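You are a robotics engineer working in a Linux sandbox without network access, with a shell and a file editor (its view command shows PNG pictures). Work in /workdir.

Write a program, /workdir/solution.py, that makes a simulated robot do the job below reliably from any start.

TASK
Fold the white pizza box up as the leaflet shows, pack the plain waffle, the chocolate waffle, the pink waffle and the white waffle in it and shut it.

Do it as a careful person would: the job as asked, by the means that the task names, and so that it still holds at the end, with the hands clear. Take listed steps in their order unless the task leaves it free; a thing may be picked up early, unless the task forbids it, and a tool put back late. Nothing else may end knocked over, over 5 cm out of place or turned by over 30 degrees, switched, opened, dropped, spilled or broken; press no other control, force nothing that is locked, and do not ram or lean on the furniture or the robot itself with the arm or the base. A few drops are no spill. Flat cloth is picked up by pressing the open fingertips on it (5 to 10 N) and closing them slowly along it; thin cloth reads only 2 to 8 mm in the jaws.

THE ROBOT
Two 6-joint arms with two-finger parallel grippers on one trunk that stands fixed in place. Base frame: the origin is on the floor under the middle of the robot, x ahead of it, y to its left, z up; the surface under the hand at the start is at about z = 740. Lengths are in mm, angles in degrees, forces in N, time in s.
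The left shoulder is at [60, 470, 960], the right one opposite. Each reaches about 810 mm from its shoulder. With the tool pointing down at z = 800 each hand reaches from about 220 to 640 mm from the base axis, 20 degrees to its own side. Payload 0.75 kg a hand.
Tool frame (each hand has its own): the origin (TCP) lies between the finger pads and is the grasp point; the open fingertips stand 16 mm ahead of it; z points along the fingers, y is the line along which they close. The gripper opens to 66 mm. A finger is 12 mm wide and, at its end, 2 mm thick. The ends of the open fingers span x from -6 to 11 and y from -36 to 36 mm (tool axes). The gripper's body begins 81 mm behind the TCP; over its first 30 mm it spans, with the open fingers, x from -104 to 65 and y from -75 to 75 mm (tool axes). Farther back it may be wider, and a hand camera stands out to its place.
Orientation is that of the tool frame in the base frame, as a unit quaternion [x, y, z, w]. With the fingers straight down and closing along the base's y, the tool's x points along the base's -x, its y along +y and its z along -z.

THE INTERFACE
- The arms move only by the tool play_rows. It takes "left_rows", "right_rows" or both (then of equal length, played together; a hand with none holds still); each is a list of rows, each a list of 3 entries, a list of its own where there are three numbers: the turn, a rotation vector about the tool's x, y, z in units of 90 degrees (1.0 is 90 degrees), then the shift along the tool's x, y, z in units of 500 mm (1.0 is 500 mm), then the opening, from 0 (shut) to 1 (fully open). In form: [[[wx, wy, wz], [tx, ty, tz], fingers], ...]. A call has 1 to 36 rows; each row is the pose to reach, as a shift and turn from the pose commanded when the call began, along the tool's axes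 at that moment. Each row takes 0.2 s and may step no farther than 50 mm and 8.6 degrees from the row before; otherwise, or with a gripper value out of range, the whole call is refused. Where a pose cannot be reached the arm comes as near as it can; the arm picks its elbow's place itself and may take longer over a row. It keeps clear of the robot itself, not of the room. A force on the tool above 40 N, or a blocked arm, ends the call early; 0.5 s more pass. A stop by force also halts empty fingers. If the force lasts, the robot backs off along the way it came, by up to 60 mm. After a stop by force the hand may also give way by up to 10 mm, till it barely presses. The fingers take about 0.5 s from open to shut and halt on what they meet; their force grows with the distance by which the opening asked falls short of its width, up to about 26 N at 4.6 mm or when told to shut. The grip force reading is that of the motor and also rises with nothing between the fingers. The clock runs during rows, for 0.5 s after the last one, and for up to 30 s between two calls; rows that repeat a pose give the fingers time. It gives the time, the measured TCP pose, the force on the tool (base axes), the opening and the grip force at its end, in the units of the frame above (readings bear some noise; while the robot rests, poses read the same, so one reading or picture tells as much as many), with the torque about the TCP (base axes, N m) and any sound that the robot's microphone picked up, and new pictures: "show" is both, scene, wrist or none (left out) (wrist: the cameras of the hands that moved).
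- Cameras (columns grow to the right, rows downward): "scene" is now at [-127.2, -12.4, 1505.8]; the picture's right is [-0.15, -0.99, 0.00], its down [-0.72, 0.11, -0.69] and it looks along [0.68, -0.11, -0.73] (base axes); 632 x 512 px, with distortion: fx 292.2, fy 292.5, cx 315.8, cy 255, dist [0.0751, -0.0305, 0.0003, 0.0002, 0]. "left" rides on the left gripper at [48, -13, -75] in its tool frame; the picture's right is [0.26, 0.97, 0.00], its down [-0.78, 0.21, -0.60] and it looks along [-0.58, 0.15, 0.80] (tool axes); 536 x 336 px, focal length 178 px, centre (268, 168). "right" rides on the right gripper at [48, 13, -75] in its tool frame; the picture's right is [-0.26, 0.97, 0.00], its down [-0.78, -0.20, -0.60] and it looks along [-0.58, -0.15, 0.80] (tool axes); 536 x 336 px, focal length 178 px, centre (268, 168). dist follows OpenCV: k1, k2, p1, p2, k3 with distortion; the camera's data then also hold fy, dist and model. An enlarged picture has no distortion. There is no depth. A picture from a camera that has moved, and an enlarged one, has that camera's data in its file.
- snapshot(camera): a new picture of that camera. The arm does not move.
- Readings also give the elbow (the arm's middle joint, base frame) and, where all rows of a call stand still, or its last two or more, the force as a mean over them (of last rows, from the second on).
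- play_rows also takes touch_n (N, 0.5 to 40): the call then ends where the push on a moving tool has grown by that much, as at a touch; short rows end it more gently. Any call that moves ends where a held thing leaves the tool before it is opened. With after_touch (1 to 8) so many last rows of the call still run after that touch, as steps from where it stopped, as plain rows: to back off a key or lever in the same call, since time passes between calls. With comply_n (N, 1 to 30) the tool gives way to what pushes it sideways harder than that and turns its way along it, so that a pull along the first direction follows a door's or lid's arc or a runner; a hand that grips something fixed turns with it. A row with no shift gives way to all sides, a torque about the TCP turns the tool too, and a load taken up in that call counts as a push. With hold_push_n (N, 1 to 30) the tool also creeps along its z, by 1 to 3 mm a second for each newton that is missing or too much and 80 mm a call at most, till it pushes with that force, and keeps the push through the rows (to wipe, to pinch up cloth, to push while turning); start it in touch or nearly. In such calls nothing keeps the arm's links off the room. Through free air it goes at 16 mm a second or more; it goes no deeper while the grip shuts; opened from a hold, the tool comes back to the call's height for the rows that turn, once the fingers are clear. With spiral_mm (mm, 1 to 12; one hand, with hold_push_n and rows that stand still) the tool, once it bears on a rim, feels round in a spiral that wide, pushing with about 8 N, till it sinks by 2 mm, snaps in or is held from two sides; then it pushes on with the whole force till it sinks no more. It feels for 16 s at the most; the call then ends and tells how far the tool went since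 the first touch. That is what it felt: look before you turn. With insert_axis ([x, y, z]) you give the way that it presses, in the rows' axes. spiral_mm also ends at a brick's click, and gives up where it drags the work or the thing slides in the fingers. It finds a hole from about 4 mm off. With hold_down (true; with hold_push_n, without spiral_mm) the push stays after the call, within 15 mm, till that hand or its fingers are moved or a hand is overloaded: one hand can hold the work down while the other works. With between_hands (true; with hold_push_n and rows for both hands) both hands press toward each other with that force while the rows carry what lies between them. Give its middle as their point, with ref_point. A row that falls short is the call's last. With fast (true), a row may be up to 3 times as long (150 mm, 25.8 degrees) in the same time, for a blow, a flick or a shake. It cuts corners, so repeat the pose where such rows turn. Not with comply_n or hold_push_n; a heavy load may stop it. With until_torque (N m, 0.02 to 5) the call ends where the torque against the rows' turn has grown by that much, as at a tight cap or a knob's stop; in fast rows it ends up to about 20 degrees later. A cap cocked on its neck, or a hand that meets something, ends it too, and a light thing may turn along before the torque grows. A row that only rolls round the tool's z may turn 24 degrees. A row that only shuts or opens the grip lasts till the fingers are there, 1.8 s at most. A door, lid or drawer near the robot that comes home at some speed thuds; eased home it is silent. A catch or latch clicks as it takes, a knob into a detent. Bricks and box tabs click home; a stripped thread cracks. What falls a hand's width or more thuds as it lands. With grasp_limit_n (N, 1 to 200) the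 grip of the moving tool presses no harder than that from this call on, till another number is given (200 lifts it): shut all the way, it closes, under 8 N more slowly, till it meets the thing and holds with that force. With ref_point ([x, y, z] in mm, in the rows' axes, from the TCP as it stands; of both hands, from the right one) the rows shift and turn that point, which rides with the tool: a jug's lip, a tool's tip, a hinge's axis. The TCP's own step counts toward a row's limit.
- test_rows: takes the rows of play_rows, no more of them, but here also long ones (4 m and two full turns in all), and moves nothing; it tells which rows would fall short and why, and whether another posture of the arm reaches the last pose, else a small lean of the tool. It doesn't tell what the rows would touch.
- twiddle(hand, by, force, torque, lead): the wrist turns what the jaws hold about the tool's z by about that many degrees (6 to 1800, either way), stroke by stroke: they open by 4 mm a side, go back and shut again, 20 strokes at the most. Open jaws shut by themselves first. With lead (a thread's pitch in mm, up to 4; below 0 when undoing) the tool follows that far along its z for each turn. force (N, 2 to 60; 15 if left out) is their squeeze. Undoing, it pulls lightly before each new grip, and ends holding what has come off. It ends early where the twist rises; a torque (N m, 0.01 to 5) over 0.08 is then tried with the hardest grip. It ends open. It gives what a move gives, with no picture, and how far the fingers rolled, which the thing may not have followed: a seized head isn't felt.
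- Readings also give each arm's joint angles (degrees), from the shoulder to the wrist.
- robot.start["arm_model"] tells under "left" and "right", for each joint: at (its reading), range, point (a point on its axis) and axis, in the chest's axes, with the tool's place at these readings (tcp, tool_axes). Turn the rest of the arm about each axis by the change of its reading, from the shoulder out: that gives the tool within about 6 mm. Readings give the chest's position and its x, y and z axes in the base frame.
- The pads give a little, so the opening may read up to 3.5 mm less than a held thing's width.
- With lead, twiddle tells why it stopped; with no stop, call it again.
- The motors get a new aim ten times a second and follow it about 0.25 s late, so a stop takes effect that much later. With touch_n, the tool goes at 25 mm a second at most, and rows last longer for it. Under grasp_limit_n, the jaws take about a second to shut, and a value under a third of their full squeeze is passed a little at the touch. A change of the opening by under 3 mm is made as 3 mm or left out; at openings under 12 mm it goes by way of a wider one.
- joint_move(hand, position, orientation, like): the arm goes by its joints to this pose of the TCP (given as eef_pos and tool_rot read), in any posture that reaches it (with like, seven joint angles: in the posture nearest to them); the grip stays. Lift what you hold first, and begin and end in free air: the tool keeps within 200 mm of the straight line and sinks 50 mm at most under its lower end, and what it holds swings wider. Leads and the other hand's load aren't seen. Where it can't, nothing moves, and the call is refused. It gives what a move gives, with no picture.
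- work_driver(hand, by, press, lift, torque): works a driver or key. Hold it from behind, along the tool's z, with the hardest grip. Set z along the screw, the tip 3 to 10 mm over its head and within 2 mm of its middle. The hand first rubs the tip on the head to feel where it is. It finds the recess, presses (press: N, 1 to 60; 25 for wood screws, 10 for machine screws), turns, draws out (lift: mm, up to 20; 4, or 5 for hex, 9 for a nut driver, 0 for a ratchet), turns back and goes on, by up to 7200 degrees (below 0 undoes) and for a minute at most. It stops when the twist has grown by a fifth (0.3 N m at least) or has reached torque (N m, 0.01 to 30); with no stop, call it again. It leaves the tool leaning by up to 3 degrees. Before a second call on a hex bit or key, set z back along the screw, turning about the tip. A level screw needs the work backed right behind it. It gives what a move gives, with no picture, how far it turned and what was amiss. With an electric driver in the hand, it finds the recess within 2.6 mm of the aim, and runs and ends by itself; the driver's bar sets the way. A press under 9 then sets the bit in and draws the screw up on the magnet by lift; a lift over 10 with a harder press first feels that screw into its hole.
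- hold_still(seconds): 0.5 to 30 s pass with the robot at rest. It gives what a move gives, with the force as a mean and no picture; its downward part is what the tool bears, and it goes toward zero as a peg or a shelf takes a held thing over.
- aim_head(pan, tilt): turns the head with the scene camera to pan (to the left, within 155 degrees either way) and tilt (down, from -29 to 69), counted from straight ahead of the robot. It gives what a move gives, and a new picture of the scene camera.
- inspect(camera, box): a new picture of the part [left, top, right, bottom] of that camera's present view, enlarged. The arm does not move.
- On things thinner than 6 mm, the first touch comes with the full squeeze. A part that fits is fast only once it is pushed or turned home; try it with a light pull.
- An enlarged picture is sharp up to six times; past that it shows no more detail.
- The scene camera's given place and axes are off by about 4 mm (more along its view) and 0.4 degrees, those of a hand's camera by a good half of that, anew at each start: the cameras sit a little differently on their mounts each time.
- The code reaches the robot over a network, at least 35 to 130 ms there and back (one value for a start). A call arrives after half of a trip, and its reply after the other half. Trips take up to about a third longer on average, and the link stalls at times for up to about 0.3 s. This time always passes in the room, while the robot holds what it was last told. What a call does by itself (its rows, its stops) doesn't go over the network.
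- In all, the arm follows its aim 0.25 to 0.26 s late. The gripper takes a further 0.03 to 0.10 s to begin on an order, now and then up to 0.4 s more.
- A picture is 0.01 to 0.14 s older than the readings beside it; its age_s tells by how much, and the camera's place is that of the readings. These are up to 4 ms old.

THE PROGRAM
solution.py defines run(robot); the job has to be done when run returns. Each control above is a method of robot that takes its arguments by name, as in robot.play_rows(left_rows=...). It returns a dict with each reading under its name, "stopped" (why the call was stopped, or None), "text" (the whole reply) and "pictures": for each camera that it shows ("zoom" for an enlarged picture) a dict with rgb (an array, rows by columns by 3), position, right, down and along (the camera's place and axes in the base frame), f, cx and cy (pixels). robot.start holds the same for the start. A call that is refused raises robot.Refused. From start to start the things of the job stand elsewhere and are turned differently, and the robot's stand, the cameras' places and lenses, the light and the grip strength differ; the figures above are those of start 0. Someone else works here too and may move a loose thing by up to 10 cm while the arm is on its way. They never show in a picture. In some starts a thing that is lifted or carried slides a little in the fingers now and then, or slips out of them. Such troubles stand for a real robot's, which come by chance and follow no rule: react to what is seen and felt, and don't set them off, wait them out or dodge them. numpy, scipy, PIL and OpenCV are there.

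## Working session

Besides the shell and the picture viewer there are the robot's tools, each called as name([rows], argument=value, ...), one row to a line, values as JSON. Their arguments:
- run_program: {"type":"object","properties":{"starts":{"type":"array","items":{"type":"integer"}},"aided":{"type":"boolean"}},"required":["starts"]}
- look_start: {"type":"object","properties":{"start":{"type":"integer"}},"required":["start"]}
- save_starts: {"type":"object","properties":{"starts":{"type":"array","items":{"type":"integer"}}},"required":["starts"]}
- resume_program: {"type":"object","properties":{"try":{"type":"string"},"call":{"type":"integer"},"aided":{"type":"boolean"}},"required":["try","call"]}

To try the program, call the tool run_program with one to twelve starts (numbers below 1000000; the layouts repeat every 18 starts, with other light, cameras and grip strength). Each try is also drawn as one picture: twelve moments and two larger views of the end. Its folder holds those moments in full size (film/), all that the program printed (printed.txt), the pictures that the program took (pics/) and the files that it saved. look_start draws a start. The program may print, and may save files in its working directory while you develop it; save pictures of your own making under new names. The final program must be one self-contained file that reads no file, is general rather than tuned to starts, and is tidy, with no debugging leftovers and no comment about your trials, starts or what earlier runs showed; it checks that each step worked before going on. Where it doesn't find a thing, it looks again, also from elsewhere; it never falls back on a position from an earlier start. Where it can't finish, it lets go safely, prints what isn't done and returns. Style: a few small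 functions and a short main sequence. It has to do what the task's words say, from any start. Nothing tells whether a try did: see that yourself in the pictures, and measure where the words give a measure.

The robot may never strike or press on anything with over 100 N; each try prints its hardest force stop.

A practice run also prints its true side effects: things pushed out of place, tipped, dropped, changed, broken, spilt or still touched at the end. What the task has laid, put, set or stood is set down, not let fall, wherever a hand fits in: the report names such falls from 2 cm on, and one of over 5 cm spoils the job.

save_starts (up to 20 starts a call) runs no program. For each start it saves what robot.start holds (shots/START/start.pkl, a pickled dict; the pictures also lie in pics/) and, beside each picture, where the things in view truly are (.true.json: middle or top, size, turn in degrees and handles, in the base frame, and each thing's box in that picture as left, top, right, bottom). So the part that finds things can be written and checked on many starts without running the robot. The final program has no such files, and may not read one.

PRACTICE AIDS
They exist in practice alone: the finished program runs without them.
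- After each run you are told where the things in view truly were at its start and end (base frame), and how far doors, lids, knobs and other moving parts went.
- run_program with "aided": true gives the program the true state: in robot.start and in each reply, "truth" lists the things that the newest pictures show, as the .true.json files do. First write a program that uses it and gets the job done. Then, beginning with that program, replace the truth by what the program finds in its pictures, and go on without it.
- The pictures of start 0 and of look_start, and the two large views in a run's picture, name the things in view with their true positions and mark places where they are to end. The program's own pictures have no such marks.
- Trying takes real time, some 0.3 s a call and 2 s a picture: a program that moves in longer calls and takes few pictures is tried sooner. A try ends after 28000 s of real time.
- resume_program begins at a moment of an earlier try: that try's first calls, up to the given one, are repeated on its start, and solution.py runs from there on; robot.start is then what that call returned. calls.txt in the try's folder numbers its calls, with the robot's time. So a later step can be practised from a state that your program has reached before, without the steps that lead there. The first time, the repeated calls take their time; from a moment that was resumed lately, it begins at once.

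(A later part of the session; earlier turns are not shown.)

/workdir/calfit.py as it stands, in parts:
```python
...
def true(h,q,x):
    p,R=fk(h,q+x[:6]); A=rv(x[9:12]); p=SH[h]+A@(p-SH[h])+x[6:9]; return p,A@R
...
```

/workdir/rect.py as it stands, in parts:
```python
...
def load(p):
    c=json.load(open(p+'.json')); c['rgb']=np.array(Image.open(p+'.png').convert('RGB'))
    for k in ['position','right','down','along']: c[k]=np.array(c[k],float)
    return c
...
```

```bash
cd /workdir/dev && cat waffle.py pack.py dbg.py; for e in e17 e19 e20 e22 e27 e29; do echo "### $e"; cat $e.py; done
```

```text
# ---------------------------------------------------------------- finding the waffles

WAFFLE = vec(76, 52, 21)
BOARD = TABLE + 10
KINDS = ("plain", "chocolate", "pink", "white")


def grid_pattern(yaw, cell):
    """A waffle's top from above: its ribs count for it and its pockets against it; and where it lies."""
    span = np.arange(-46, 46 + cell / 2, cell)
    u, v, _ = np.moveaxis(np.stack(np.broadcast_arrays(span[:, None], span, 0), -1) @ turn(UP, yaw), -1, 0)
    top = (np.abs(u) < 37) & (np.abs(v) < 25)
    pocket = np.minimum(np.cos(2 * np.pi * u / 14.3), np.cos(2 * np.pi * v / 15.8))
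    pattern = -np.clip(3 * pocket + 0.8, -1, 1)
    return ((pattern - pattern[top].mean()) * top).astype(np.float32), top.astype(np.float32)


def kind_of(colour):
    red, green, blue = colour
    if red < 0.4:
        return "chocolate"
    return "plain" if blue < 0.6 * green else "pink" if green < 0.8 * red else "white"


def waffles_in(view, middle, reach, z, cell=2.0, yaws=np.arange(0, 180, 4)):
    """The waffles whose tops lie at height z within reach of a point: (match, pose, colour), the best first."""
    xs, ys = (np.arange(c - r - 46, c + r + 46 + cell / 2, cell) for c, r in zip(middle, reach))
    rgb = view.from_above(xs, ys, z).astype(np.float32)
    light = np.log(rgb.sum(2) + 20)
    light -= cv2.GaussianBlur(light, (0, 0), 7 / cell)
    light /= np.sqrt(cv2.GaussianBlur(light ** 2, (0, 0), 7 / cell) + 0.08 ** 2)
    patterns = [grid_pattern(yaw, cell)[0] for yaw in yaws]
    scores = np.array([cv2.matchTemplate(light, each / np.abs(each).sum(), cv2.TM_CCORR) for each in patterns])
    best, half, found = scores.max(0), len(patterns[0]) // 2, []
    while len(found) < 4 and best.max() > 0.25:
        row, column = np.unravel_index(best.argmax(), best.shape)
        k = scores[:, row, column].argmax()
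        ribs = rgb[row:row + 2 * half + 1, column:column + 2 * half + 1][patterns[k] > 0.3]
        found.append((best.max(), vec(xs[row + half], ys[column + half], yaws[k]), np.median(ribs, 0)))
        cv2.circle(best, (int(column), int(row)), int(45 / cell), 0, -1)
    return found


# ---------------------------------------------------------------- packing

SLOTS_FOR_WAFFLES = [(44, 38), (-44, 38), (44, -26), (-44, -26)]


def find_waffles(rig, box):
    """The poses of the waffles that lie outside the box, in the order of the task, and of those inside it."""
    for arm in rig.arms:
        park(rig, arm)
    view = rig.zoom([(x, y, BOARD) for x in (220, 820) for y in (-430, 30)], 0)
    card = np.median(rig.scene_card, 0)
    found = sorted(waffles_in(view, (520, -200), (300, 230), BOARD + 17), key=lambda f: KINDS.index(kind_of(f[2] / card)))
    poses = [pose for match, pose, _ in found if match > 0.55]
    within = lambda pose: (np.abs(box.frame()[0].T @ vec(*(pose - box.pose)[:2], 0))[:2] < (85, 60)).all()
    print('   waffles', [(kind_of(f[2] / card), round(float(f[0]), 2), f[1]) for f in found])
    return [pose for pose in poses if not within(pose)], [pose for pose in poses if within(pose)]


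def sight_waffle(rig, arm, pose, tops):
    """The waffle's pose and the height of its top as the hand's camera sees them, or None if it is not there."""
    view = rig.glance(arm)
    seen = [(*found[:2], z) for z in tops for found in waffles_in(view, pose[:2], (7, 7), z, 1.0, pose[2] + np.arange(-8, 9))[:1]]
    print('   sight', [(round(float(m), 2), p - pose, z) for m, p, z in seen])
    match, pose, z = max(seen, key=lambda each: each[0], default=(0, None, None))
    return (pose, z) if match > 0.7 else None


def over_waffle(pose, top, hand):
    """The pose in which a hand, turned so against the waffle, has its fingertips halfway down the waffle's sides."""
    R = turn(UP, pose[2]) @ hand
    return vec(*pose[:2], top - 11) - R @ fingertip(), R


def pack_one(rig, box, pose, slot):
    """Carries a waffle to its place in the box; tells whether it got there."""
    arm, card = rig.right, box.rims()
    goal = box.point((*slot, CARD + WAFFLE[2] + 1.5))

    def cost(hand, flip):
        pick, put = over_waffle(pose, BOARD + WAFFLE[2], hand), over_waffle(vec(*goal[:2], box.pose[2] + flip), goal[2], hand)
        outward = max(0, -put[1][:, 2] @ box.way(Y) * np.sign(slot[1]))
        return (awkwardness(arm, [pick, (pick[0] + 65 * UP, pick[1])]) + awkwardness(arm, [put], card) + 200 * abs(hand[1, 2])
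                + 50 * abs(hand[0, 2]) + 300 * outward + 10 * (pick[1][1, 0] > 0))
    hands = [turn(X, tilt) @ turn(Y, lean) @ attitude(-UP, finger * Y)
             for tilt, lean, finger in product(range(-16, 17, 4), range(-20, 21, 10), (-1, 1))]
    hand, flip = easiest(product(hands, (0, 180)), cost)
    print('   hand', hand[:, 2], flip)
    p, R = over_waffle(pose, BOARD + WAFFLE[2], hand)
    rig.jump(arm, p + 65 * UP, R)
    rig.move(arm, (None, None, OPEN), (p + 35 * UP,), (), (), pace=10)
    seen = sight_waffle(rig, arm, pose, (BOARD + WAFFLE[2], TABLE + WAFFLE[2]))
    if seen is None:
        rise(rig, arm)
        return False
    p, R = over_waffle(*seen, hand)
    rig.move(arm, (p + 22 * UP, R), (p + 3 * UP,), pace=6)
    rig.move(arm, (p,), (), pace=2); print('   down', arm.lag())
    rig.move(arm, (None, None, 0), (), (), grasp_limit_n=4); print('   grip', arm.width, rig.reply['right_finger_force']); rig.glance(arm)
    put, level = over_waffle(vec(*goal[:2], box.pose[2] + flip), goal[2], hand)
    high = lambda place: vec(*place[:2], put[2] + 62)
    if not 44 < arm.width < 58 or rig.move(arm, (p + 6 * UP,), (high(p),), (high(put), level), (), pace=15):
        rig.move(arm, (None, None, OPEN), ())
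        rise(rig, arm, 40)
        return False
    expected = vec(*goal[:2], box.pose[2] + flip)
    seen = sight_waffle(rig, arm, expected, [goal[2] + 62])
    if seen is not None:
        put[:2] -= (seen[0] - expected)[:2]
    rig.move(arm, (high(put),), (put + 4 * UP,), pace=8)
    rig.move(arm, (put,), (), pace=2); print('   put', arm.lag(), arm.width); rig.glance(arm)
    rig.move(arm, (None, None, 58), (), ())
    rig.move(arm, (put + 15 * UP,), pace=5)
    rise(rig, arm, 70)
    return True


def pack(rig, box):
    for _ in range(10):
        outside, inside = find_waffles(rig, box)
        if len(inside) == len(KINDS):
            return
        if outside:
            look(rig, box)
            free = [slot for slot in SLOTS_FOR_WAFFLES
                    if all(np.linalg.norm(box.point((*slot, 0))[:2] - pose[:2]) > 35 for pose in inside)]
            pack_one(rig, box, outside[0], free[0])
    raise Trouble("not all waffles are in the box")


import pickle
np.set_printoptions(precision=1, suppress=True, linewidth=200)
LOG = []; KNOWN = {}
_call = Rig.call
def _logged(self, control, **a):
    r = _call(self, control, **a)
    LOG.append((control, {m.name: (m.q, m.error.copy(), m.aim, m.told) for m in self.arms}, r))
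    if r.get('stopped'): print('   STOP', len(LOG), r['stopped'])
    for line in r.get('text','').split('\n'):
        if any(w in line for w in ('sound', 'click', 'thud', 'reach', 'heard', 'microphone')): print('   TEXT', len(LOG), line[:200])
    return r
Rig.call = _logged
SHORT = {'right side': 'Rs', 'left side': 'Ls', 'right front ear': 'RFe', 'left front ear': 'LFe', 'right back ear': 'RBe', 'left back ear': 'LBe', 'front wall': 'fw', 'wall top': 'top', 'inner wall': 'iw', 'back wall': 'bw', 'lid': 'lid', 'right lid wing': 'Rw', 'left lid wing': 'Lw', 'lid flap': 'flap'}
def truth(rig, tag=''):
    T = {t['name'].replace('white pizza box', '').strip(): t for t in rig.reply.get('truth', []) if 'pizza' in t['name']}
    now = {SHORT.get(k, k): round(t['now']) for k, t in T.items() if 'now' in t}
    changed = ' '.join(f'{k}={v}' for k, v in now.items() if KNOWN.get(k, 0) != v); KNOWN.update(now)
    b = T.get(''); where = b and (*[round(c) for c in b['centre']], round(b['yaw']), round(b['tilt']))
    print('   T', len(LOG), tag, changed, where if where != KNOWN.get('box') else ''); KNOWN['box'] = where or KNOWN.get('box')
    return T
def show(arm, tag='', pose=None):
    p, R = arm.pose()
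    B = np.eye(3) if pose is None else turn(UP, pose[2])
    print(f"   {tag} #{len(LOG)} {arm.name} err", B.T @ (p - arm.aim[0]), 'rot', B.T @ spin_of(R @ arm.aim[1].T), 'F', B.T @ arm.force, 'w', arm.width, 'q', arm.q.round())
def dump(rig, **extra):
    pickle.dump(LOG, open('log.pkl', 'wb'))
def save_state(rig, pose, name='state.pkl', **extra):
    print('STATE', name, 'at call', len(LOG) + getattr(rig, 'calls_before', 0))
    pickle.dump(dict(pose=pose, head=rig.head_error, scene=rig.scene.__dict__, arms=[(a.error, a.told, a.aim, a.mount) for a in rig.arms], calls=len(LOG) + getattr(rig, 'calls_before', 0), extra=extra), open(name, 'wb'))
def resume(robot, path):
    S = pickle.load(open('/workdir/runs/' + path, 'rb'))
    start = robot.start
    fake = pickle.load(open('/workdir/shots/16/start.pkl', 'rb'))
    class Fake: pass
    f = Fake(); f.start = fake
    rig = Rig(f); rig.robot = robot; rig.head_error = S['head']; rig.calls_before = S.get('calls', 42)
    if 'scene' in S: rig.scene.__dict__.update(S['scene'])
    else: rig.scene = View(pickle.load(open('/workdir/runs/' + path.replace('state', 'log'), 'rb'))[2][2]['pictures']['scene'])
    for a, s in zip(rig.arms, S['arms']):
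        a.error, a.told, a.aim, a.mount = s; a.aim = (*a.aim, FREE)[:4]
        if 'left_eef_pos' in start: a.read(start)
    if 'left_eef_pos' not in start: rig.call('hold_still', seconds=0.5)
    rig.extra = S.get('extra')
    return rig, S['pose']
def peek(rig, pose, tag='', at=(0, 0, 20), half=170):
    rig.zoom([placed(pose, np.add(at, (x, y, z))) for x in (-half, half) for y in (-half, half) for z in (0,)], 0)
    return truth(rig, tag)

def relook(rig, arm, pose):
    view = rig.glance(arm); hidden = fingers_in(view)
    for reach in (14, 7, 3):
        at, across = view.normals(*rim_at(pose)); found, ok = view.edges(at, across, reach)
        ok &= (sample(hidden, at) == 0) & (sample(hidden, found) == 0)
        fit = least_squares(lambda p: misses(view, placed(p, BLANK_RIM[0][ok]), found[ok], across[ok]), pose, loss="cauchy", f_scale=max(.5, reach / 5)); pose = fit.x
    print('   relook', pose, ok.sum(), np.median(np.abs(fit.fun)))
    return pose
def closeup(rig, arm, point, half=22):
    v = arm.camera(View(pickle.load(open('/workdir/shots/16/start.pkl', 'rb'))['pictures'][arm.name]))
    u, w = v.pixel(point); u = np.clip(u, half * 1.6, 535 - half * 1.6); w = np.clip(w, half, 335 - half)
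    rig.call('inspect', camera=arm.name, box=[int(u - half * 1.6), int(w - half), int(u + half * 1.6), int(w + half)])

LID_RIM = [part[(BLANK_RIM[0][:, 1] > 137) | (BLANK_RIM[0][:, 1] < -136) | ((np.abs(BLANK_RIM[0][:, 0]) < 90) & (np.abs(BLANK_RIM[0][:, 1]) < 80))] for part in BLANK_RIM]
NAMES = {'right side': 'right side', 'left side': 'left side', 'right front ear': 'right front ear', 'left front ear': 'left front ear', 'right back ear': 'right back ear', 'left back ear': 'left back ear', 'front wall': 'front', 'wall top': 'ledge', 'inner wall': 'liner', 'back wall': 'back', 'lid': 'lid', 'right lid wing': 'right wing', 'left lid wing': 'left wing', 'lid flap': 'flap'}
def sync(rig, box, tag=''):
    """box angles from the truth; pose from the truth plus the bias of the calibration"""
    for at, half in (((0, 0, 20), 140), ((0, 200, 20), 110)):
        T = peek(rig, box.pose, tag, at, half)
        for k, t in T.items():
            if k in NAMES: box.folds[NAMES[k]] = t['now']
        if '' in T: box.pose = vec(*T['']['centre'][:2], T['']['yaw']) + BIAS
        if box.folds['back'] + box.folds['flap'] + box.folds['left wing'] + box.folds['right wing'] < 3: break
BIAS = vec(5.9, 0.8, -0.3)
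def begin(robot, path, name='state.pkl'):
    rig, pose = resume(robot, path + '/' + name)
    return rig, Box(pose, **((rig.extra or {}).get('folds') or {}))
def end(rig, box, name='state.pkl'):
    dump(rig); save_state(rig, box.pose, name, folds=box.folds)
def follow(rig, arm, poses, every=0, **k):
    for i in range(0, len(poses), every or len(poses)):
        s = rig.move(arm, *poses[i:i + (every or len(poses))], **k)
        rig.glance(arm); truth(rig, f'F {arm.force} e {arm.pose()[0] - arm.aim[0]}')
        if s: return s

def folded(folds): return ' '.join(f"{''.join(w[0] for w in k.split()) if ' ' in k else k}={v:.0f}" for k,v in folds.items() if abs(v)>1.5)
def compare(rig, box, share):
    T = {t['name'].replace('white pizza box', '').strip(): t for t in rig.reply.get('truth', []) if 'pizza' in t['name']}
    off = {NAMES[k]: box.folds[NAMES[k]] - t['now'] for k, t in T.items() if k in NAMES}
    print(f'   LOOK {len(LOG) + getattr(rig, "calls_before", 0)} {share:.2f}', box.pose, folded(box.folds), '| off', (box.pose - (*T['']['centre'][:2], T['']['yaw'] % 360)) if '' in T else '', folded(off))
### e17


def side_up(rig, box, side, s, dwell):
    name = side + 'side'
    lift(rig, box, name, [0, 30, -30], 50.5); look(rig, box, **{name: range(0, 40, 4)})
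    sweep(rig, box, name, [45, -45], (5, 48, 90, 150), (53, 46, 43, 38), [(0, 30), (-s * 30, 30), (0, 65), (0, -30), (0, -65)], dwell=dwell)
    look(rig, box, **{name: range(20, 100, 4)})


def ears_in(rig, box, side, s):
    for ear, e in (('front ear', -1), ('back ear', 1)):
        sweep(rig, box, side + ear, [0], (-38, 90, 155), (49, 45, 44), [(0, -30 * e), (-s * 40, -30 * e), (0, -60 * e), (-s * 40, -60 * e)], 0.4)
        box.folds[side + 'side'] = 72
        look(rig, box, **{side + ear: range(0, 110, 5)})


def run(robot):
    rig, box = begin(robot, '009_start16')
    try:
        look(rig, box)
        side_up(rig, box, 'right ', 1, 0.5)
        tow(rig, box, 'right side', vec(385, 120, 180)); look(rig, box)
        side_up(rig, box, 'left ', -1, 10); end(rig, box, 's0.pkl')
        ears_in(rig, box, 'left ', -1)
        tow(rig, box, 'left side', vec(435, 120, 180)); look(rig, box)
        ears_in(rig, box, 'right ', 1)
        tow(rig, box, 'right side', vec(420, 120, 180)); look(rig, box)
        lift(rig, box, 'liner', [0], 48); look(rig, box); end(rig, box, 's1.pkl')
        global EVERY; EVERY = 3
        roll_front(rig, box); look(rig, box)
    finally:
        end(rig, box)
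### e19


def run(robot):
    rig, box = begin(robot, '036_start16', 's0.pkl')
    arm, other = rig.left, rig.right
    box.folds.update(front=90, ledge=58, liner=122)
    PLATFORM[0] = 205
    def see(tag): rig.glance(arm); truth(rig, f'{tag} w {arm.width} F {other.force} tip {box.frame()[0].T @ (other.tip() - box.frame()[1])}')
    def do(a, *w, **k):
        for n in range(4):
            stop = rig.move(a, *w, **k)
            if not stop or 'force' in stop: return stop
    def tabs():
        closeup(rig, arm, box.point((59, -72, 3)), 28); rig.zoom(box.point([(-30, -60, 0), (-90, -85, 10)]), 4)
    try:
        rig.glance(other); closeup(rig, other, box.point((59, -72, 3)), 28); closeup(rig, other, box.point((-59, -72, 3)), 28); tabs()
        do(other, (None, None, None, FREE)); rise(rig, other, 110)
        cost, poses = approach(other, box, [box.point((85, -74.5, 56.5))], other=bulk_along(arm, [arm.aim]))
        p, R = poses[0]
        do(other, (other.aim[0] - 60 * Y,)); rig.jump(other, p + 70 * UP - 130 * Y, R); do(other, (p + 50 * UP,), (p + 8 * UP,)); do(other, (p,), pace=3); see('on top')
        for f in (8, 16, 24):
            do(other, (p - f / 10 * UP, None, None, -f * UP), (), pace=2); see(f'push {f}')
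        tabs()
        for w in (13, 18, 24, 18, 13, 0):
            do(arm, (None, None, w), (), ()); do(other, (p - f / 10 * UP, None, None, -f * UP), (), pace=2); see(f'width {w}')
            if w in (24, 0): tabs()
        do(other, (p + 20 * UP, None, None, FREE), ()); see('off')
        do(arm, (None, None, 20), ()); see('20')
        do(arm, (None, None, 40), ()); see('40')
    finally:
        end(rig, box)
### e20


def run(robot):
    rig, box = begin(robot, '041_start16', 'state.pkl')
    arm, other = rig.left, rig.right
    def see(tag):
        rig.glance(arm); T = {t['name'].replace('white pizza box', '').strip(): t for t in rig.reply.get('truth', [])}
        print('  ', tag, [T[k]['now'] for k in ('front wall', 'wall top', 'inner wall') if k in T], f'w {arm.width} F {other.force} tip {box.frame()[0].T @ (other.tip() - box.frame()[1])}')
    def do(a, *w, **k):
        for n in range(4):
            stop = rig.move(a, *w, **k)
            if not stop or 'force' in stop: return stop
    def tabs():
        closeup(rig, arm, box.point((59, -72, 3)), 28)
    try:
        p = other.aim[0]
        see('start'); print(other.aim[3])
        do(arm, (None, None, 11), (), ()); see('11')
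        for f in (27, 30, 33):
            if do(other, (None, None, None, -f * UP), (), pace=2): break
            see(f'push {f}')
        tabs()
        for w in (0, 12, 0, 12):
            do(arm, (None, None, w), (), ()); see(f'width {w}')
        tabs()
        do(other, (None, None, None, FREE), ()); see('free')
        do(other, (p + 20 * UP,), ()); see('off')
        do(arm, (None, None, 20), ()); see('20')
        do(arm, (None, None, 40), ()); see('40')
    finally:
        end(rig, box)
### e22


def tuck(rig, box, name, length, spots):
    lift(rig, box, name, [0, 15, -15], length)
    sweep(rig, box, name, [0, 20, -20], (5, 48, 90, 170), (length + 2.5, length - 4.5, length - 7, length - 10), spots, dwell=2)
    look(rig, box, **{name: range(20, 120, 4)})


def run(robot):
    rig, box = begin(robot, '043_start16', 's0.pkl')
    try:
        tow(rig, box, 'left side', vec(385, 140, 180)); look(rig, box)
        tuck(rig, box, 'left wing', 42, [(0, 200), (0, 170), (30, 200)]); end(rig, box, 's0.pkl')
        tuck(rig, box, 'flap', 41, [(0, 200), (0, 170), (30, 200)])
    finally:
        end(rig, box)
### e27


def tuck(rig, box, name, length, spots, angle):
    lift(rig, box, name, [0, 15, -15], length)
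    sweep(rig, box, name, [0, 20, -20], (5, 48, 90, angle), (length + 2.5, length - 4.5, length - 7, length - 10), spots, dwell=2)
    look(rig, box, **{name: range(20, 120, 4)})


def run(robot):
    global SEE, WATCH
    rig, box = begin(robot, '044_start16', 's0.pkl')
    def SEE(tag=''):
        rig.zoom(box.point([(-110, -100, 0), (110, 130, 0), (-110, 100, 130), (110, -100, 0)]), 0)
        local = lambda a: (box.frame()[0].T @ a.lag()).round()
        truth(rig, f'{tag} lag {local(rig.left)} {local(rig.right)} F {rig.left.force.round()} {rig.right.force.round()}')
    try:
        tuck(rig, box, 'flap', 41, [(0, 200), (0, 170), (30, 200)], 122)
        raise_lid(rig, box); end(rig, box, 's0.pkl')
        WATCH = lambda rig, k, paths: SEE(k)
        shut_lid(rig, box)
        rig.call('hold_still', seconds=10); SEE('later')
    finally:
        end(rig, box)
### e29


def run(robot):
    global SEE, WATCH
    rig, box = begin(robot, '049_start16', 's0.pkl')
    rig.scene_card = rig.scene.from_above(np.arange(380, 430.0), np.arange(80, 120.0), 743).reshape(-1, 3)
    def SEE(tag=''):
        rig.zoom(box.point([(-110, -100, 0), (110, 130, 0), (-110, 100, 130), (110, -100, 0)]), 0)
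        local = lambda a: (box.frame()[0].T @ a.lag()).round()
        truth(rig, f'{tag} lag {local(rig.left)} {local(rig.right)}')
    try:
        for goal in ((345, 110, 270), (345, 70, 360), (370, -62, 360)):
            tow(rig, box, ['front', 'left side', 'right side'], vec(*goal)); look(rig, box)
        end(rig, box, 's0.pkl')
        pack(rig, box); look(rig, box); end(rig, box, 's1.pkl')
        shut_lid(rig, box)
        rig.call('hold_still', seconds=10); SEE('later')
    finally:
        end(rig, box)
```

```bash
cd /workdir && cat lib.py dry.py mont.py; ls runs | tail -30; ls runs/051_start16; cat runs/051_start16/printed.txt | head -80
```

```text
import pickle,json,sys,time,glob,os
from PIL import Image
for f in os.environ.get('MODS','geo cam blank arm calib box plan moves').split(): exec(open(f'/workdir/dev/{f}.py').read())
np.set_printoptions(precision=2,suppress=True,linewidth=200)
def sheet(ims,cols,out='/tmp/a.png'):
    h=max(i.shape[0] for i in ims); w=max(i.shape[1] for i in ims); W=np.zeros((h*-(-len(ims)//cols),w*cols,3),np.uint8)
    for j,i in enumerate(ims): W[j//cols*h:j//cols*h+i.shape[0],j%cols*w:j%cols*w+i.shape[1]]=i
    Image.fromarray(W).save(out)
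def pic(p):
    c=json.load(open(p+'.json')); c['rgb']=np.array(Image.open(p+'.png').convert('RGB')); return c
def truths(i):
    T={}
    for c in ['scene','left','right']:
        for t in json.load(open(f'/workdir/shots/{i}/pics/000_{c}.true.json'))['things']: T[t['name']]=t
    return T
def log(run): return pickle.load(open(glob.glob(f'/workdir/runs/{run}*/log.pkl')[0],'rb'))
def arms(i=16):
    s=pickle.load(open(f'/workdir/shots/{i}/start.pkl','rb')); return {h:Arm(h,s) for h in ('left','right')}
def trace(run, calls, hands=('left','right')):
    L=log(run); A=arms()
    for i in calls:
        c,S,r=L[i-1]
        if 'left_eef_pos' not in r: continue
        nxt=L[min(i,len(L)-1)][1]
        for h in hands:
            a=A[h]; a.error=S[h][1]; a.read(r); p,R=a.pose()
            print(i,c[:5],h,'tip',(p+R@fingertip()).round(1),'err',(p-nxt[h][2][0]).round(1),'F',a.force,'w',a.width,'q',a.q.round())
def overlay(view, box):
    im=view.rgb.copy()
    for p in outline(view,box)[2]: cv2.circle(im,tuple(np.round(p*8).astype(int)),6,(255,0,0),-1,cv2.LINE_AA,3)
    return im
def folded(box): return ' '.join(f"{''.join(w[0] for w in k.split()) if ' ' in k else k}={v:.0f}" for k,v in box.folds.items() if abs(v)>.5)
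# dry run of solution.py: planning only, the arms follow their aims perfectly
import pickle,sys,os,time
os.chdir('/tmp'); G={'__name__':'x'}; exec(open('/workdir/solution.py').read(),G); Rig=G['Rig']; np=G['np']
def land(arm,step):
    q=arm.joints(*step[:2],arm.q)
    if q is None: raise G['Trouble'](f'dry: {arm.name} cannot reach {step[0].round()}')
    arm.q,arm.aim,arm.width,arm.force=q,step,(step[2]+3 if step[2] else 50),-np.array(step[3])+[0,0,4]
def jump(self,arm,p,R): arm.q=arm.joints(p,R) if arm.joints(p,R) is not None else arm.q; land(arm,(p,R,arm.aim[2],G['FREE']))
def play(self,paths,**k):
    for arm,path in paths.items():
        for s in path:
            q=arm.q; land(arm,s)
            if abs(arm.q-q).max()>30 or arm.q[4]<8: print('   !! wrist',arm.name,s[0].round(),q.round(),arm.q.round())
Rig.jump,Rig.play=jump,play
Rig.glance=lambda *a:None; Rig.zoom=lambda *a:None; Rig.call=lambda s,*a,**k:{}
G['look']=lambda *a,**k:None; G['truth']=lambda *a:{}; G['lift']=lambda *a:None; G['dump']=G['save_state']=lambda *a,**k:None
def _pack(rig,box):
    for w,slot in zip([(346,-306,88),(430,-314,81),(513,-322,87),(597,-330,83)],G['SLOTS_FOR_WAFFLES']): rig.reply={'right_finger_force':0}; G['pack_one'](rig,box,np.array(w,float),slot)
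G['pack']=_pack; G['sight_waffle']=lambda rig,arm,pose,tops:(pose,tops[0])
class R: start=pickle.load(open('/workdir/shots/16/start.pkl','rb'))
t=time.time(); G['run'](R()); print('dry ok',round(time.time()-t),'s')
import sys
from PIL import Image, ImageDraw
out=sys.argv[1]; cols=int(sys.argv[2]); fs=sys.argv[3:]
ims=[Image.open(f).convert('RGB') for f in fs]
w=max(i.size[0] for i in ims); h=max(i.size[1] for i in ims)
W=Image.new('RGB',(w*cols,h*((len(ims)+cols-1)//cols)))
for j,im in enumerate(ims):
    ImageDraw.Draw(im).text((3,3),fs[j].split('/')[-1],fill=(255,255,0))
    W.paste(im,((j%cols)*w,(j//cols)*h))
W.save(out)
027_start16
028_start16
029_start16
030_start16
031_start16
032_start16
033_start16
034_start16
035_start16
036_start16
037_start16
038_start16
039_start16
040_start16
041_start16
042_start16
043_start16
044_start16
045_start16
046_start16
047_start16
048_start16
049_start16
050_start0
050_start1
050_start2
050_start3
050_start4
050_start5
051_start16
calls.txt
film
film.png
log.pkl
pics
printed.txt
s0.pkl
s1.pkl
solution.py
state.pkl
   easiest 0 ['.', 'left side', 0, 0, 1]
   grip 1.7
   LOOK 570 0.78 [345.1 111.1 269.5] front=89 ledge=88 liner=94 back=33 flap=70 rs=88 rfe=94 rbe=94 rw=100 ls=90 lfe=101 lbe=87 lw=99 | off [6.1 1.1 0.5] 
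   easiest 3 ['.', 'front', 0, 10, -1]
   grip 8.2
   LOOK 579 0.71 [345.3  70.  359.3] front=90 ledge=90 liner=101 back=33 flap=71 rs=90 rfe=95 rbe=90 rw=104 ls=88 lfe=97 lbe=87 lw=97 | off [6.3 1.  0.3] lw=-2
   easiest 0 ['.', 'front', 0, 0, -1]
   grip 8.2
   LOOK 588 0.78 [367.8 -62.3 360.3] front=89 ledge=88 liner=100 back=32 flap=71 rs=89 rfe=99 rbe=91 rw=104 ls=88 lfe=97 lbe=87 lw=97 | off [  5.8   2.7 360.3] 
STATE s0.pkl at call 588
   waffles [('plain', 0.97, array([ 354., -304.,   88.])), ('chocolate', 0.92, array([ 438., -314.,   80.])), ('pink', 0.96, array([ 522., -320.,   88.])), ('white', 0.95, array([ 606., -328.,   84.]))]
   LOOK 590 0.77 [367.8 -62.3 360.4] front=89 ledge=89 liner=98 back=32 flap=71 rs=90 rfe=101 rbe=92 rw=104 ls=88 lfe=95 lbe=87 lw=97 | off [  5.8   2.7 360.4] 
   easiest 7 ['.', 180]
   hand [ 0.  0. -1.] 180
   sight [(1.08, array([-2.,  0.,  0.]), np.float64(771.0)), (0.89, array([-1.,  4.,  0.]), np.float64(761.0))]
   down [ 0.6 -0.4  0.3]
   grip 51.3 1.4
   sight [(0.77, array([ 0., -0.,  0.]), np.float64(827.5))]
   put [1.7 1.4 1.2] 45.9
   waffles [('plain', 0.98, array([410., -24.,   0.])), ('chocolate', 0.92, array([ 438., -314.,   80.])), ('pink', 0.96, array([ 522., -320.,   88.])), ('white', 0.95, array([ 606., -328.,   84.]))]
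   LOOK 608 0.79 [369.2 -59.9 360.6] front=89 ledge=89 liner=89 back=31 flap=72 rs=90 rfe=102 rbe=85 rw=104 ls=88 lfe=92 lbe=87 lw=97 | off [  6.2   3.1 359.6] 
   easiest 0 ['.', 0]
   hand [ 0.  0. -1.] 0
   sight [(0.99, array([-2.,  4.,  1.]), np.float64(771.0)), (0.83, array([-1.,  7.,  1.]), np.float64(761.0))]
   down [ 0.4 -0.5  0.3]
   grip 51.7 5.0
   sight [(0.64, array([-4.,  2.,  0.]), np.float64(827.5))]
   put [-0.   0.6  0.8] 45.2
   waffles [('plain', 0.97, array([408., -24.,   0.])), ('chocolate', 0.8, array([320., -22.,   0.])), ('pink', 0.96, array([ 522., -322.,   88.])), ('white', 0.94, array([ 606., -328.,   84.]))]
   LOOK 626 0.77 [368.4 -58.5 360. ] front=89 ledge=90 liner=87 back=30 flap=72 rs=90 rfe=103 rbe=85 rw=104 ls=88 lfe=92 lbe=85 lw=97 | off [  6.4   2.5 360. ] 
   easiest 0 ['.', 0]
   hand [ 0.  0. -1.] 0
   sight [(1.01, array([-3.,  4., -2.]), np.float64(771.0)), (0.88, array([-2.,  7., -1.]), np.float64(761.0))]
   down [ 1.1 -0.1  1.3]
   grip 51.3 6.3
   sight [(0.61, array([-3.,  2.,  0.]), np.float64(827.5))]
   put [0.3 0.7 1.1] 46.2
   waffles [('plain', 0.98, array([410., -22.,   0.])), ('chocolate', 0.85, array([322., -22.,   0.])), ('pink', 0.93, array([410., -86.,   0.])), ('white', 0.95, array([ 606., -328.,   84.]))]
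   LOOK 644 0.77 [368.6 -59.9 359.8] front=89 ledge=94 liner=86 back=30 flap=72 rs=90 rfe=98 rbe=86 rw=103 ls=87 lfe=92 lbe=86 lw=98 | off [  6.6   3.1 359.8] 
   easiest 9 ['.', 0]
   hand [ 0.  0. -1.] 0
   sight [(0.97, array([-3.,  2., -1.]), np.float64(771.0)), (0.9, array([-2.,  6., -1.]), np.float64(761.0))]
   down [0.2 1.  1. ]
   grip 51.3 0.9
   sight [(0.54, array([-3.,  1.,  0.]), np.float64(827.5))]
   put [-0.   0.4  0.1] 45.9
   waffles [('plain', 1.02, array([408., -24.,   0.])), ('chocolate', 0.88, array([320., -24.,   0.])), ('pink', 0.92, array([410., -86.,   0.])), ('white', 0.94, array([320., -86.,   0.]))]
   LOOK 662 0.76 [367.9 -61.4 360. ] front=89 ledge=97 liner=87 back=30 flap=72 rs=90 rfe=98 rbe=85 rw=104 ls=88 lfe=92 lbe=86 lw=97 | off [  5.9   2.6 360. ] 
STATE s1.pkl at call 662
   easiest 0 [0, -1]
   easiest 0 [0, -90]
   T 118 lowered lag [-3. -0. -1.] [1. 3. 3.] top=75 lid=62 fw=90 iw=104 flap=71 bw=90 LFe=90 Rw=100 RBe=90 Lw=100 (362, -62, 741, 0, 0)
   T 120 at flap lag [ 2.  3. -1.] [ 1. -0.  0.] LBe=90 (358, -65, 741, 1, 0)
   T 123 taken lag [ 5.  5. -1.] [0. 0. 1.] lid=64 flap=82 (357, -65, 741, 1, 0)
   T 125 stop lag [ 1. -1.  1.] [ 0. -0.  1.] bw=89 lid=65 
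   T 135 down lag [-1. -0. -1.] [-1.  3.  2.] flap=87 bw=88 lid=93 RBe=89 LBe=89 (359, -73, 741, 0, 0)
   T 137 rear off lag [-1. -1.  1.] [-1.  3.  2.]  
   T 140 off lag [ 0. -0. -0.] [-1.  1. -0.]  
   T 142 later lag [-1.  1. -4.] [-2. -1. -4.]  
STATE state.pkl at call 703
```

View /workdir/start0/pics/000_scene.png

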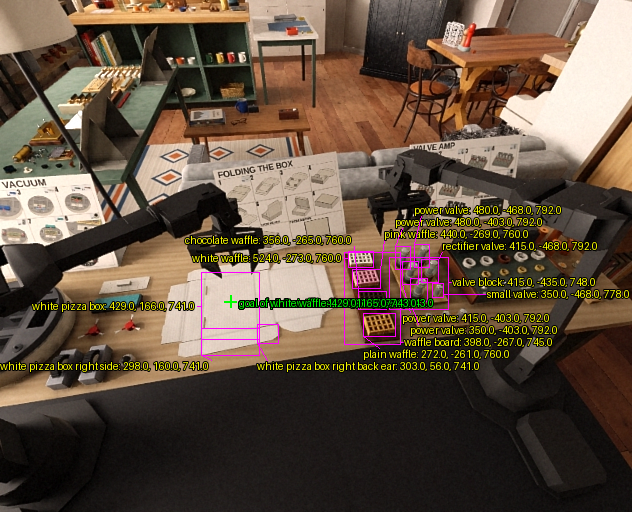

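```bash
cd /workdir && cat > /tmp/lay.py <<'E'
import json
for i in range(18):
    T={}
    for c in ['scene','left','right']:
        for t in json.load(open(f'/workdir/shots/{i}/pics/000_{c}.true.json'))['things']: T[t['name']]=t
    b=T['white pizza box']
    w=[T.get(k+' waffle') for k in ('plain','chocolate','pink','white')]
    bd=T.get('waffle board')
    print(i,[round(v) for v in b['centre'][:2]],round(b['yaw'])%360,'|',[(round(x['centre'][0]),round(x['centre'][1]),round(x['yaw'])%180) if x else None for x in w],'board',[round(v) for v in bd['centre'][:2]],round(bd['yaw']))
print(sorted(T)); print(T['white pizza box']); print([t for n,t in T.items() if 'goal' in n][:1])
E
python3 /tmp/lay.py; cat runs/034_start16/printed.txt | head -90
```

```text
0 [429, 166] 183 | [(272, -261, 90), (356, -265, 83), (440, -269, 89), (524, -273, 85)] board [398, -267] -93
   LOOK 43 0.97 [413.9 101.2 177.7]  | off [ 5.9  1.2 -0.3] 
   easiest 0 ['.', 0, 0, -1]
   STOP 7 stopped in row 2 (left hand): the force on the tool passed its limit at 40 N (the readings are from after the stop); the commanded pose is now the measured one
   lift right side w 42.8 False
   T 9   (409, 100, 742, 178, 0)
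   STOP 14 stopped in row 2 (left hand): the force on the tool passed its limit at 40 N (the readings are from after the stop); the commanded pose is now the measured one
   lift right side w 42.8 False
   T 16  Rs=1 (410, 101, 742, 178, 0)
   lift right side w 45.6 True
   T 23  Rs=49 (409, 101, 741, 178, 0)
   LOOK 69 0.96 [416.7 101.2 177.4] rs=20 | off [5.7 1.2 0.4] 
   costs [21, 43, 51, 36]
   leans [array([0., 0.]), array([-11.,   0.]), array([-11.,   0.]), array([-11.,   0.])] [-1.  0.  0.]
   T 37 3 lag [ 3. -1.  1.] w 0/0 F [ 2. -5. -5.] Rs=34 (411, 100, 741, 177, 0)
   T 41 12 lag [-1.  1.  0.] w 0/0 F [-6.  5.  1.] Rs=102 
   T 45 21 lag [-0. -0. -2.] w 0/0 F [-7.  6. 14.] Rs=147 RFe=-28 RBe=-28 (411, 99, 741, 177, 0)
   T 48 dwell F [-4.4  3.6 10.7] Rs=150 RFe=-40 RBe=-40 
   LOOK 96 0.85 [416.8 100.6 177.4] rs=83 | off [5.8 1.6 0.4] 
   easiest 0 ['.', 0, 0, -1]
   grip 1.7
   LOOK 105 0.83 [384.4 120.9 179.9] rs=83 | off [ 6.4  0.9 -0.1] 
   easiest 19 ['.', -30, 0, 1]
   lift left side w 40.5 False
   T 71  Rs=84 (376, 119, 742, -180, 0)
   STOP 76 stopped in row 2 (left hand): the force on the tool passed its limit at 40 N (the readings are from after the stop); the commanded pose is now the measured one
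   lift left side w 42.8 False
   T 78  Ls=7 (376, 119, 742, 180, 0)
   STOP 83 stopped in row 2 (left hand): the force on the tool passed its limit at 40 N (the readings are from after the stop); the commanded pose is now the measured one
   lift left side w 42.2 False
   T 85  Ls=9 (377, 119, 742, 180, 0)
   lift left side w 44.9 True
   T 92  Ls=58 (376, 118, 742, -179, 0)
   LOOK 138 0.83 [383.9 118.5 180.3] rs=83 ls=26 | off [5.9 1.5 0.3] 
   costs [37, 22, 999, 999]
   leans [array([11., 44.]), array([11., 33.]), array([11., 15.]), array([11.,  2.])] [-0.   0.7 -0.7]
   T 106 3 lag [-1. -1. -2.] w 0/0 F [11. -3. -5.] Ls=34 RBe=-17 RFe=-17 (378, 118, 741, -180, 0)
   T 110 12 lag [-2. -4.  1.] w 0/0 F [ 3.  2. -1.] Ls=95 
   T 114 21 lag [-1.  2. -3.] w 0/0 F [ 2.  1. 12.] Ls=143 LFe=-18 LBe=-18 
   T 117 dwell F [ 3.9 -0.4 10.2] Ls=149 LFe=-38 LBe=-38 
   LOOK 165 0.74 [383.9 118.7 180.3] rs=82 ls=89 | off [5.9 0.7 0.3] 
STATE s0.pkl at call 165
   costs [29, 999]
   leans [array([11., 11.]), array([ 3., 28.]), array([ 0., 24.]), array([-1., 11.]), array([-10.,  11.])] [ 0.  -1.   0.2]
   T 133 3 lag [ 0. -1.  0.] w 0/0 F [ 9. -3. -3.] LFe=-7 Ls=89 LBe=-18 (378, 117, 741, -180, 0)
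   T 137 12 lag [2. 3. 0.] w 0/0 F [ 0.  1. -4.] LFe=60 Ls=92 (377, 117, 741, -180, 0)
   T 141 21 lag [-1.  1. -1.] w 0/0 F [-5.  4.  2.] LFe=135 Ls=86 
   T 145 30 lag [-1.  1. -0.] w 0/0 F [ 2.  0. -3.] LFe=156 Ls=79 
   LOOK 193 0.72 [383.4 118.  180.2] rs=83 ls=80 lfe=95 | off [6.4 1.  0.2] 
   costs [197, 56]
   leans [array([-11., -33.]), array([ -3., -33.]), array([ -5., -33.]), array([-11., -35.]), array([-11., -43.])] [-0.   0.8  0.5]
   T 161 3 lag [-1.  0. -1.] w 0/0 F [ 7.  5. -5.] LBe=0 LFe=87 Ls=83 (378, 117, 741, -180, 0)
   T 165 12 lag [-0.  0.  1.] w 0/0 F [ 7.  4. -5.] LBe=55 Ls=89 
   T 169 21 lag [-2. -0. -1.] w 0/0 F [-5. -6.  2.] LBe=130 Ls=82 
   T 173 30 lag [1. 3. 4.] w 0/0 F [ 2.  3. -1.] LBe=155 Ls=80 
   LOOK 221 0.78 [383.3 118.1 180.2] rs=82 ls=81 lfe=98 lbe=86 | off [6.3 1.1 0.2] 
   easiest 10 ['.', 0, -30, -1]
   grip 1.7
   LOOK 230 0.79 [434.3 120.1 179.5] rs=82 ls=90 lfe=100 lbe=86 | off [ 6.3  1.1 -0.5] 
   costs [39, 999]
   leans [array([-11.,   0.]), array([-3., 26.]), array([ 0., 24.]), array([ 1., 10.]), array([10.,  1.])] [-1.   0.  -0.2]
   T 198 3 lag [ 2. -2.  2.] w 0/0 F [ 2. -2. -2.] RFe=-3 LBe=86 Ls=89 (428, 118, 741, 180, 0)
   T 202 12 lag [-0.  0. -0.] w 0/0 F [-4.  2.  1.] RFe=57 Rs=89 
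   T 206 21 lag [1. 1. 0.] w 0/0 F [-4.  4.  2.] RFe=135 Rs=85 
   T 210 30 lag [0. 1. 1.] w 0/0 F [-5.  5.  1.] RFe=157 Rs=75 (427, 117, 741, 180, 0)
   LOOK 258 0.83 [433.2 118.3 179.5] rs=74 rfe=88 ls=89 lfe=99 lbe=86 | off [ 6.2  1.3 -0.5] 
   costs [249, 26]
   leans [array([-11., -11.]), array([ -3., -28.]), array([ -5., -24.]), array([-10., -12.]), array([ -1., -21.])] [-1.   0.  -0.2]
   T 226 3 lag [1. 1. 1.] w 0/0 F [ 2.  5. -4.] RBe=-3 RFe=87 Rs=81 (428, 117, 741, 180, 0)
   T 230 12 lag [ 0. -1.  0.] w 0/0 F [-5. -6.  0.] RBe=58 Rs=84 
   T 234 21 lag [ 2. -1. -0.] w 0/0 F [-4. -7.  2.] RBe=138 Rs=82 (428, 117, 741, 179, 0)
   T 238 30 lag [ 2. -0.  1.] w 0/0 F [-2. -5.  0.] RBe=164 Rs=76 (427, 117, 741, 179, 0)
   LOOK 286 0.88 [433.3 118.2 179.5] rs=75 rfe=88 rbe=91 ls=89 lfe=101 lbe=86 | off [6.3 1.2 0.5] 
   easiest 0 ['.', 0, 0, -1]
   grip 1.7
   LOOK 295 0.78 [419.9 120.6 180.2] rs=79 rfe=90 rbe=91 ls=89 lfe=101 lbe=86 | off [5.9 0.6 0.2] 
   easiest 0 ['.', 0, 0, 1]
   lift liner w 42.8 True
   T 261  iw=43 top=5 LFe=86 Rs=85 (415, 120, 742, -180, 0)
   LOOK 307 0.88 [420.4 120.1 180.4] liner=19 rs=84 rfe=88 rbe=91 ls=89 lfe=100 lbe=85 | off [5.4 1.1 0.4] 
STATE s1.pkl at call 307
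   easiest 0 ['.', 0, -1]
   pin cost 12.316628592115451
   T 275 3 lag [ 2. -1.  1.] w 0/0 F [ 5. -1. -5.] iw=19 top=1 fw=2 RBe=91 (414, 119, 741, -180, 0)
   T 277 6 lag [ 0. -2.  2.] w 0/0 F [ 0.  1. -6.] iw=27 top=5 fw=9 (414, 118, 741, -180, 0)
   T 279 9 lag [1. 0. 1.] w 0/0 F [-3.  3. -6.] iw=36 top=10 fw=21 
   T 281 12 lag [-2. -1. -2.] w 0/0 F [-1.  2.  0.] fw=39 
   T 283 15 lag [-2. -0. -3.] w 0/0 F [-2.  4. -0.] fw=57 LFe=87 
   T 285 18 lag [ 0.  2. -2.] w 13/13 F [-4.  5.  5.] iw=33 top=9 fw=78 LFe=89 RFe=88 Ls=88 
   T 287 21 lag [ 1.  4. -1.] w 48/47 F [-4.  3.  7.] iw=36 top=10 fw=90 LFe=90 RFe=90 
   T 289 24 lag [1. 1. 1.] w 51/49 F [-6.  4.  6.] top=16 iw=56 RFe=91 Traceback (most recent call last):
  File "/tmp/lay.py", line 9, in <module>
    print(i,[round(v) for v in b['centre'][:2]],round(b['yaw'])%360,'|',[(round(x['centre'][0]),round(x['centre'][1]),round(x['yaw'])%180) if x else None for x in w],'board',[round(v) for v in bd['centre'][:2]],round(bd['yaw']))
                                                                                                                                                                                                 ~~^^^^^^^^^^
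TypeError: 'NoneType' object is not subscriptable
```

```bash
cd /workdir && python3 mont.py /tmp/a.png 3 $(for i in 1 4 7 10 14 15; do echo shots/$i/pics/000_scene.png; done)
```

```text
(no output)
```

View /tmp/a.png

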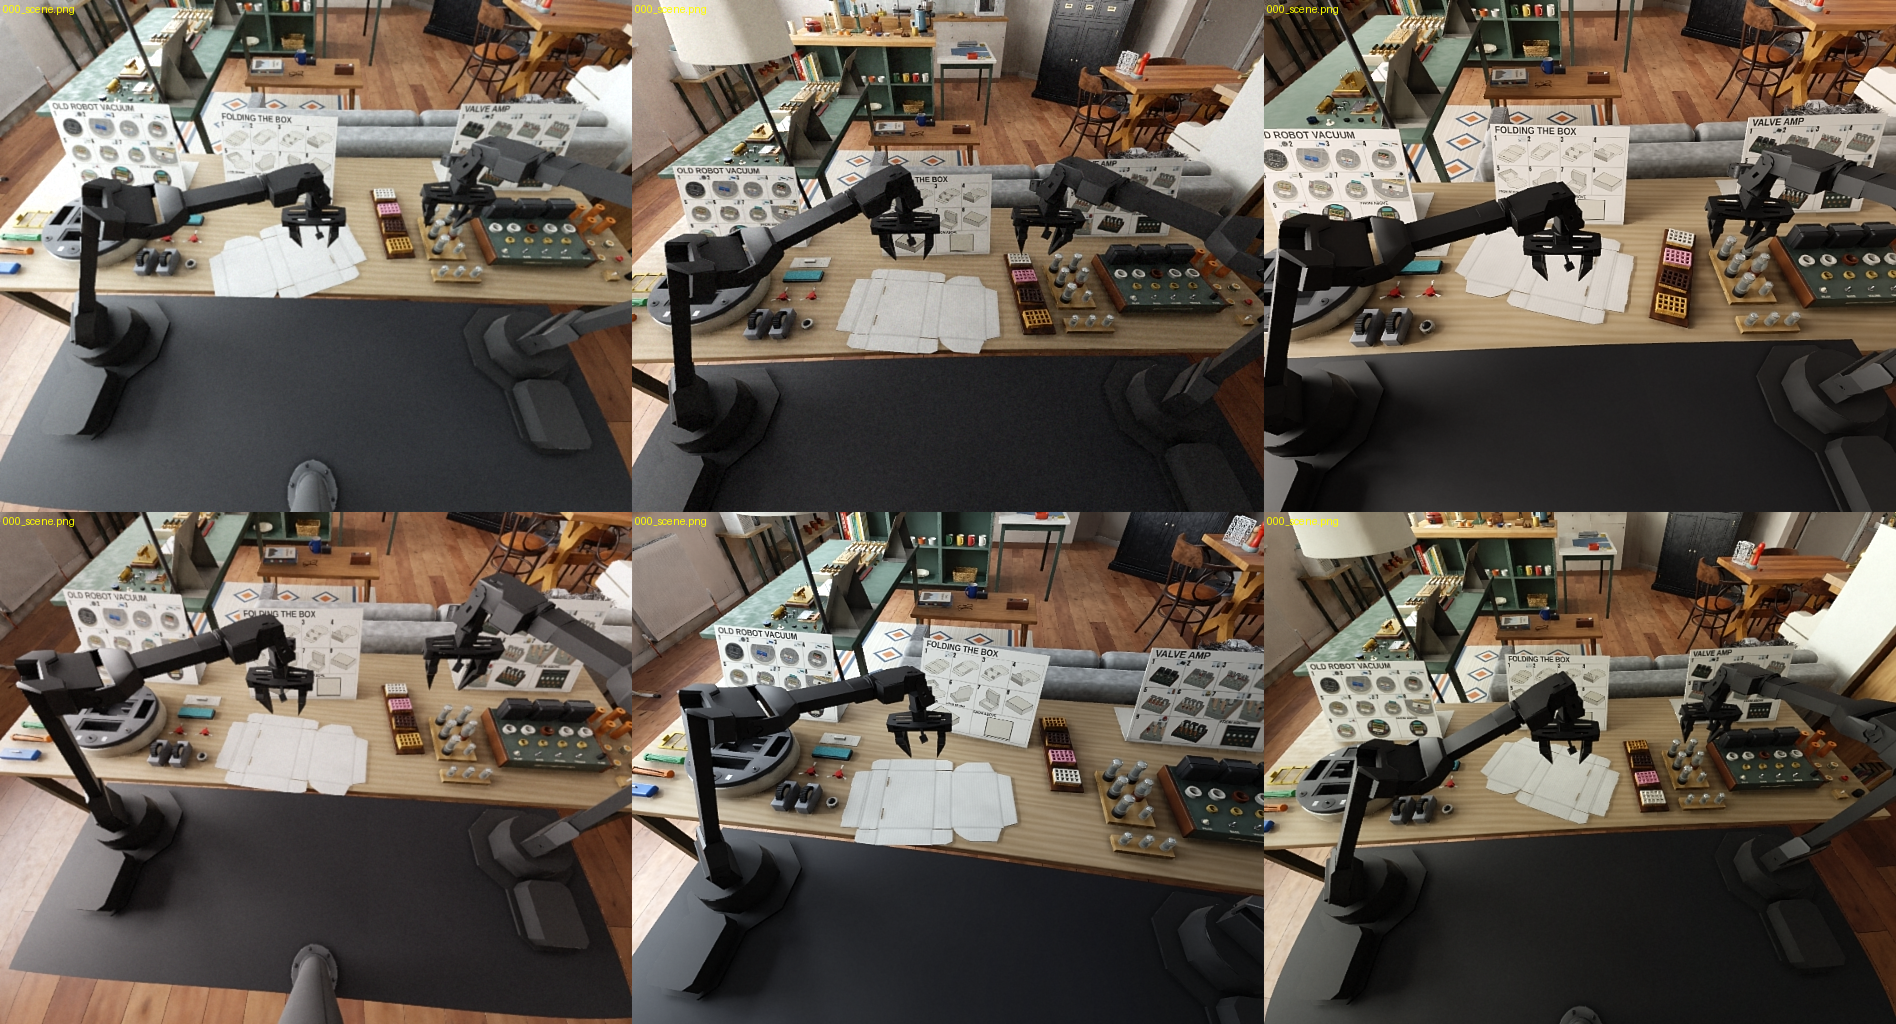

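```bash
cd /workdir && sed -i "s/'board',\[round(v) for v in bd\['centre'\]\[:2\]\],round(bd\['yaw'\]))/'board',bd and ([round(v) for v in bd['centre'][:2]],round(bd['yaw'])))/" /tmp/lay.py && python3 /tmp/lay.py
```

```text
0 [429, 166] 183 | [(272, -261, 90), (356, -265, 83), (440, -269, 89), (524, -273, 85)] board ([398, -267], -93)
1 [396, 40] 22 | [(419, -281, 98), (503, -274, 91), (587, -267, 97), (671, -260, 93)] board None
2 [434, 112] 168 | [(590, -260, 96), (506, -265, 89), (423, -270, 95), (339, -275, 91)] board None
3 [423, 181] 170 | [(600, -275, 89), (516, -270, 82), (432, -264, 88), (348, -259, 84)] board ([474, -267], 86)
4 [395, 137] 174 | [(327, -293, 94), (411, -292, 87), (495, -290, 93), (579, -289, 89)] board ([453, -291], -89)
5 [429, 78] 167 | [(567, -317, 101), (484, -329, 94), (401, -340, 100), (318, -352, 96)] board None
6 [438, 133] 164 | [(657, -323, 82), (574, -307, 75), (492, -290, 81), (410, -274, 77)] board None
7 [455, 11] 344 | [(314, -262, 74), (394, -289, 67), (473, -316, 73), (553, -344, 69)] board ([433, -303], -109)
8 [436, 107] 166 | [(321, -315, 96), (405, -310, 89), (489, -306, 95), (573, -301, 91)] board ([447, -308], -87)
9 [465, 90] 181 | [(400, -301, 97), (484, -296, 90), (568, -290, 96), (651, -284, 92)] board None
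10 [384, 179] 175 | [(435, -284, 98), (518, -277, 91), (602, -269, 97), (686, -262, 93)] board None
11 [401, 162] 159 | [(327, -236, 93), (411, -236, 86), (495, -237, 92), (579, -238, 88)] board None
12 [431, 150] 150 | [(631, -280, 90), (547, -275, 83), (463, -270, 89), (379, -265, 85)] board ([505, -273], 87)
13 [462, 124] 141 | [(616, -270, 96), (532, -275, 89), (448, -279, 95), (364, -284, 91)] board ([490, -277], 93)
14 [383, 198] 187 | [(764, -263, 96), (680, -268, 89), (596, -272, 95), (512, -277, 91)] board None
15 [444, 21] 336 | [(582, -276, 94), (498, -277, 87), (414, -278, 93), (330, -280, 89)] board None
16 [408, 100] 178 | [(346, -306, 88), (430, -314, 81), (513, -322, 87), (597, -330, 83)] board ([472, -318], -95)
17 [476, 105] 181 | [(333, -330, 95), (417, -327, 88), (501, -324, 94), (585, -320, 90)] board ([459, -325], -88)
['chocolate waffle', 'pink waffle', 'plain waffle', 'power valve', 'rectifier valve', 'small valve', 'valve block', 'waffle board', 'white pizza box', 'white pizza box inside', 'white pizza box right back ear', 'white waffle']
{'name': 'white pizza box', 'centre': [476.0, 105.0, 741.0], 'size': [213.0, 158.0, 3.0], 'yaw': -179.0, 'tilt': 0, 'foot_top_z': [740.0, 743.0], 'box': [456, 0, 536, 116]}
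[]
```

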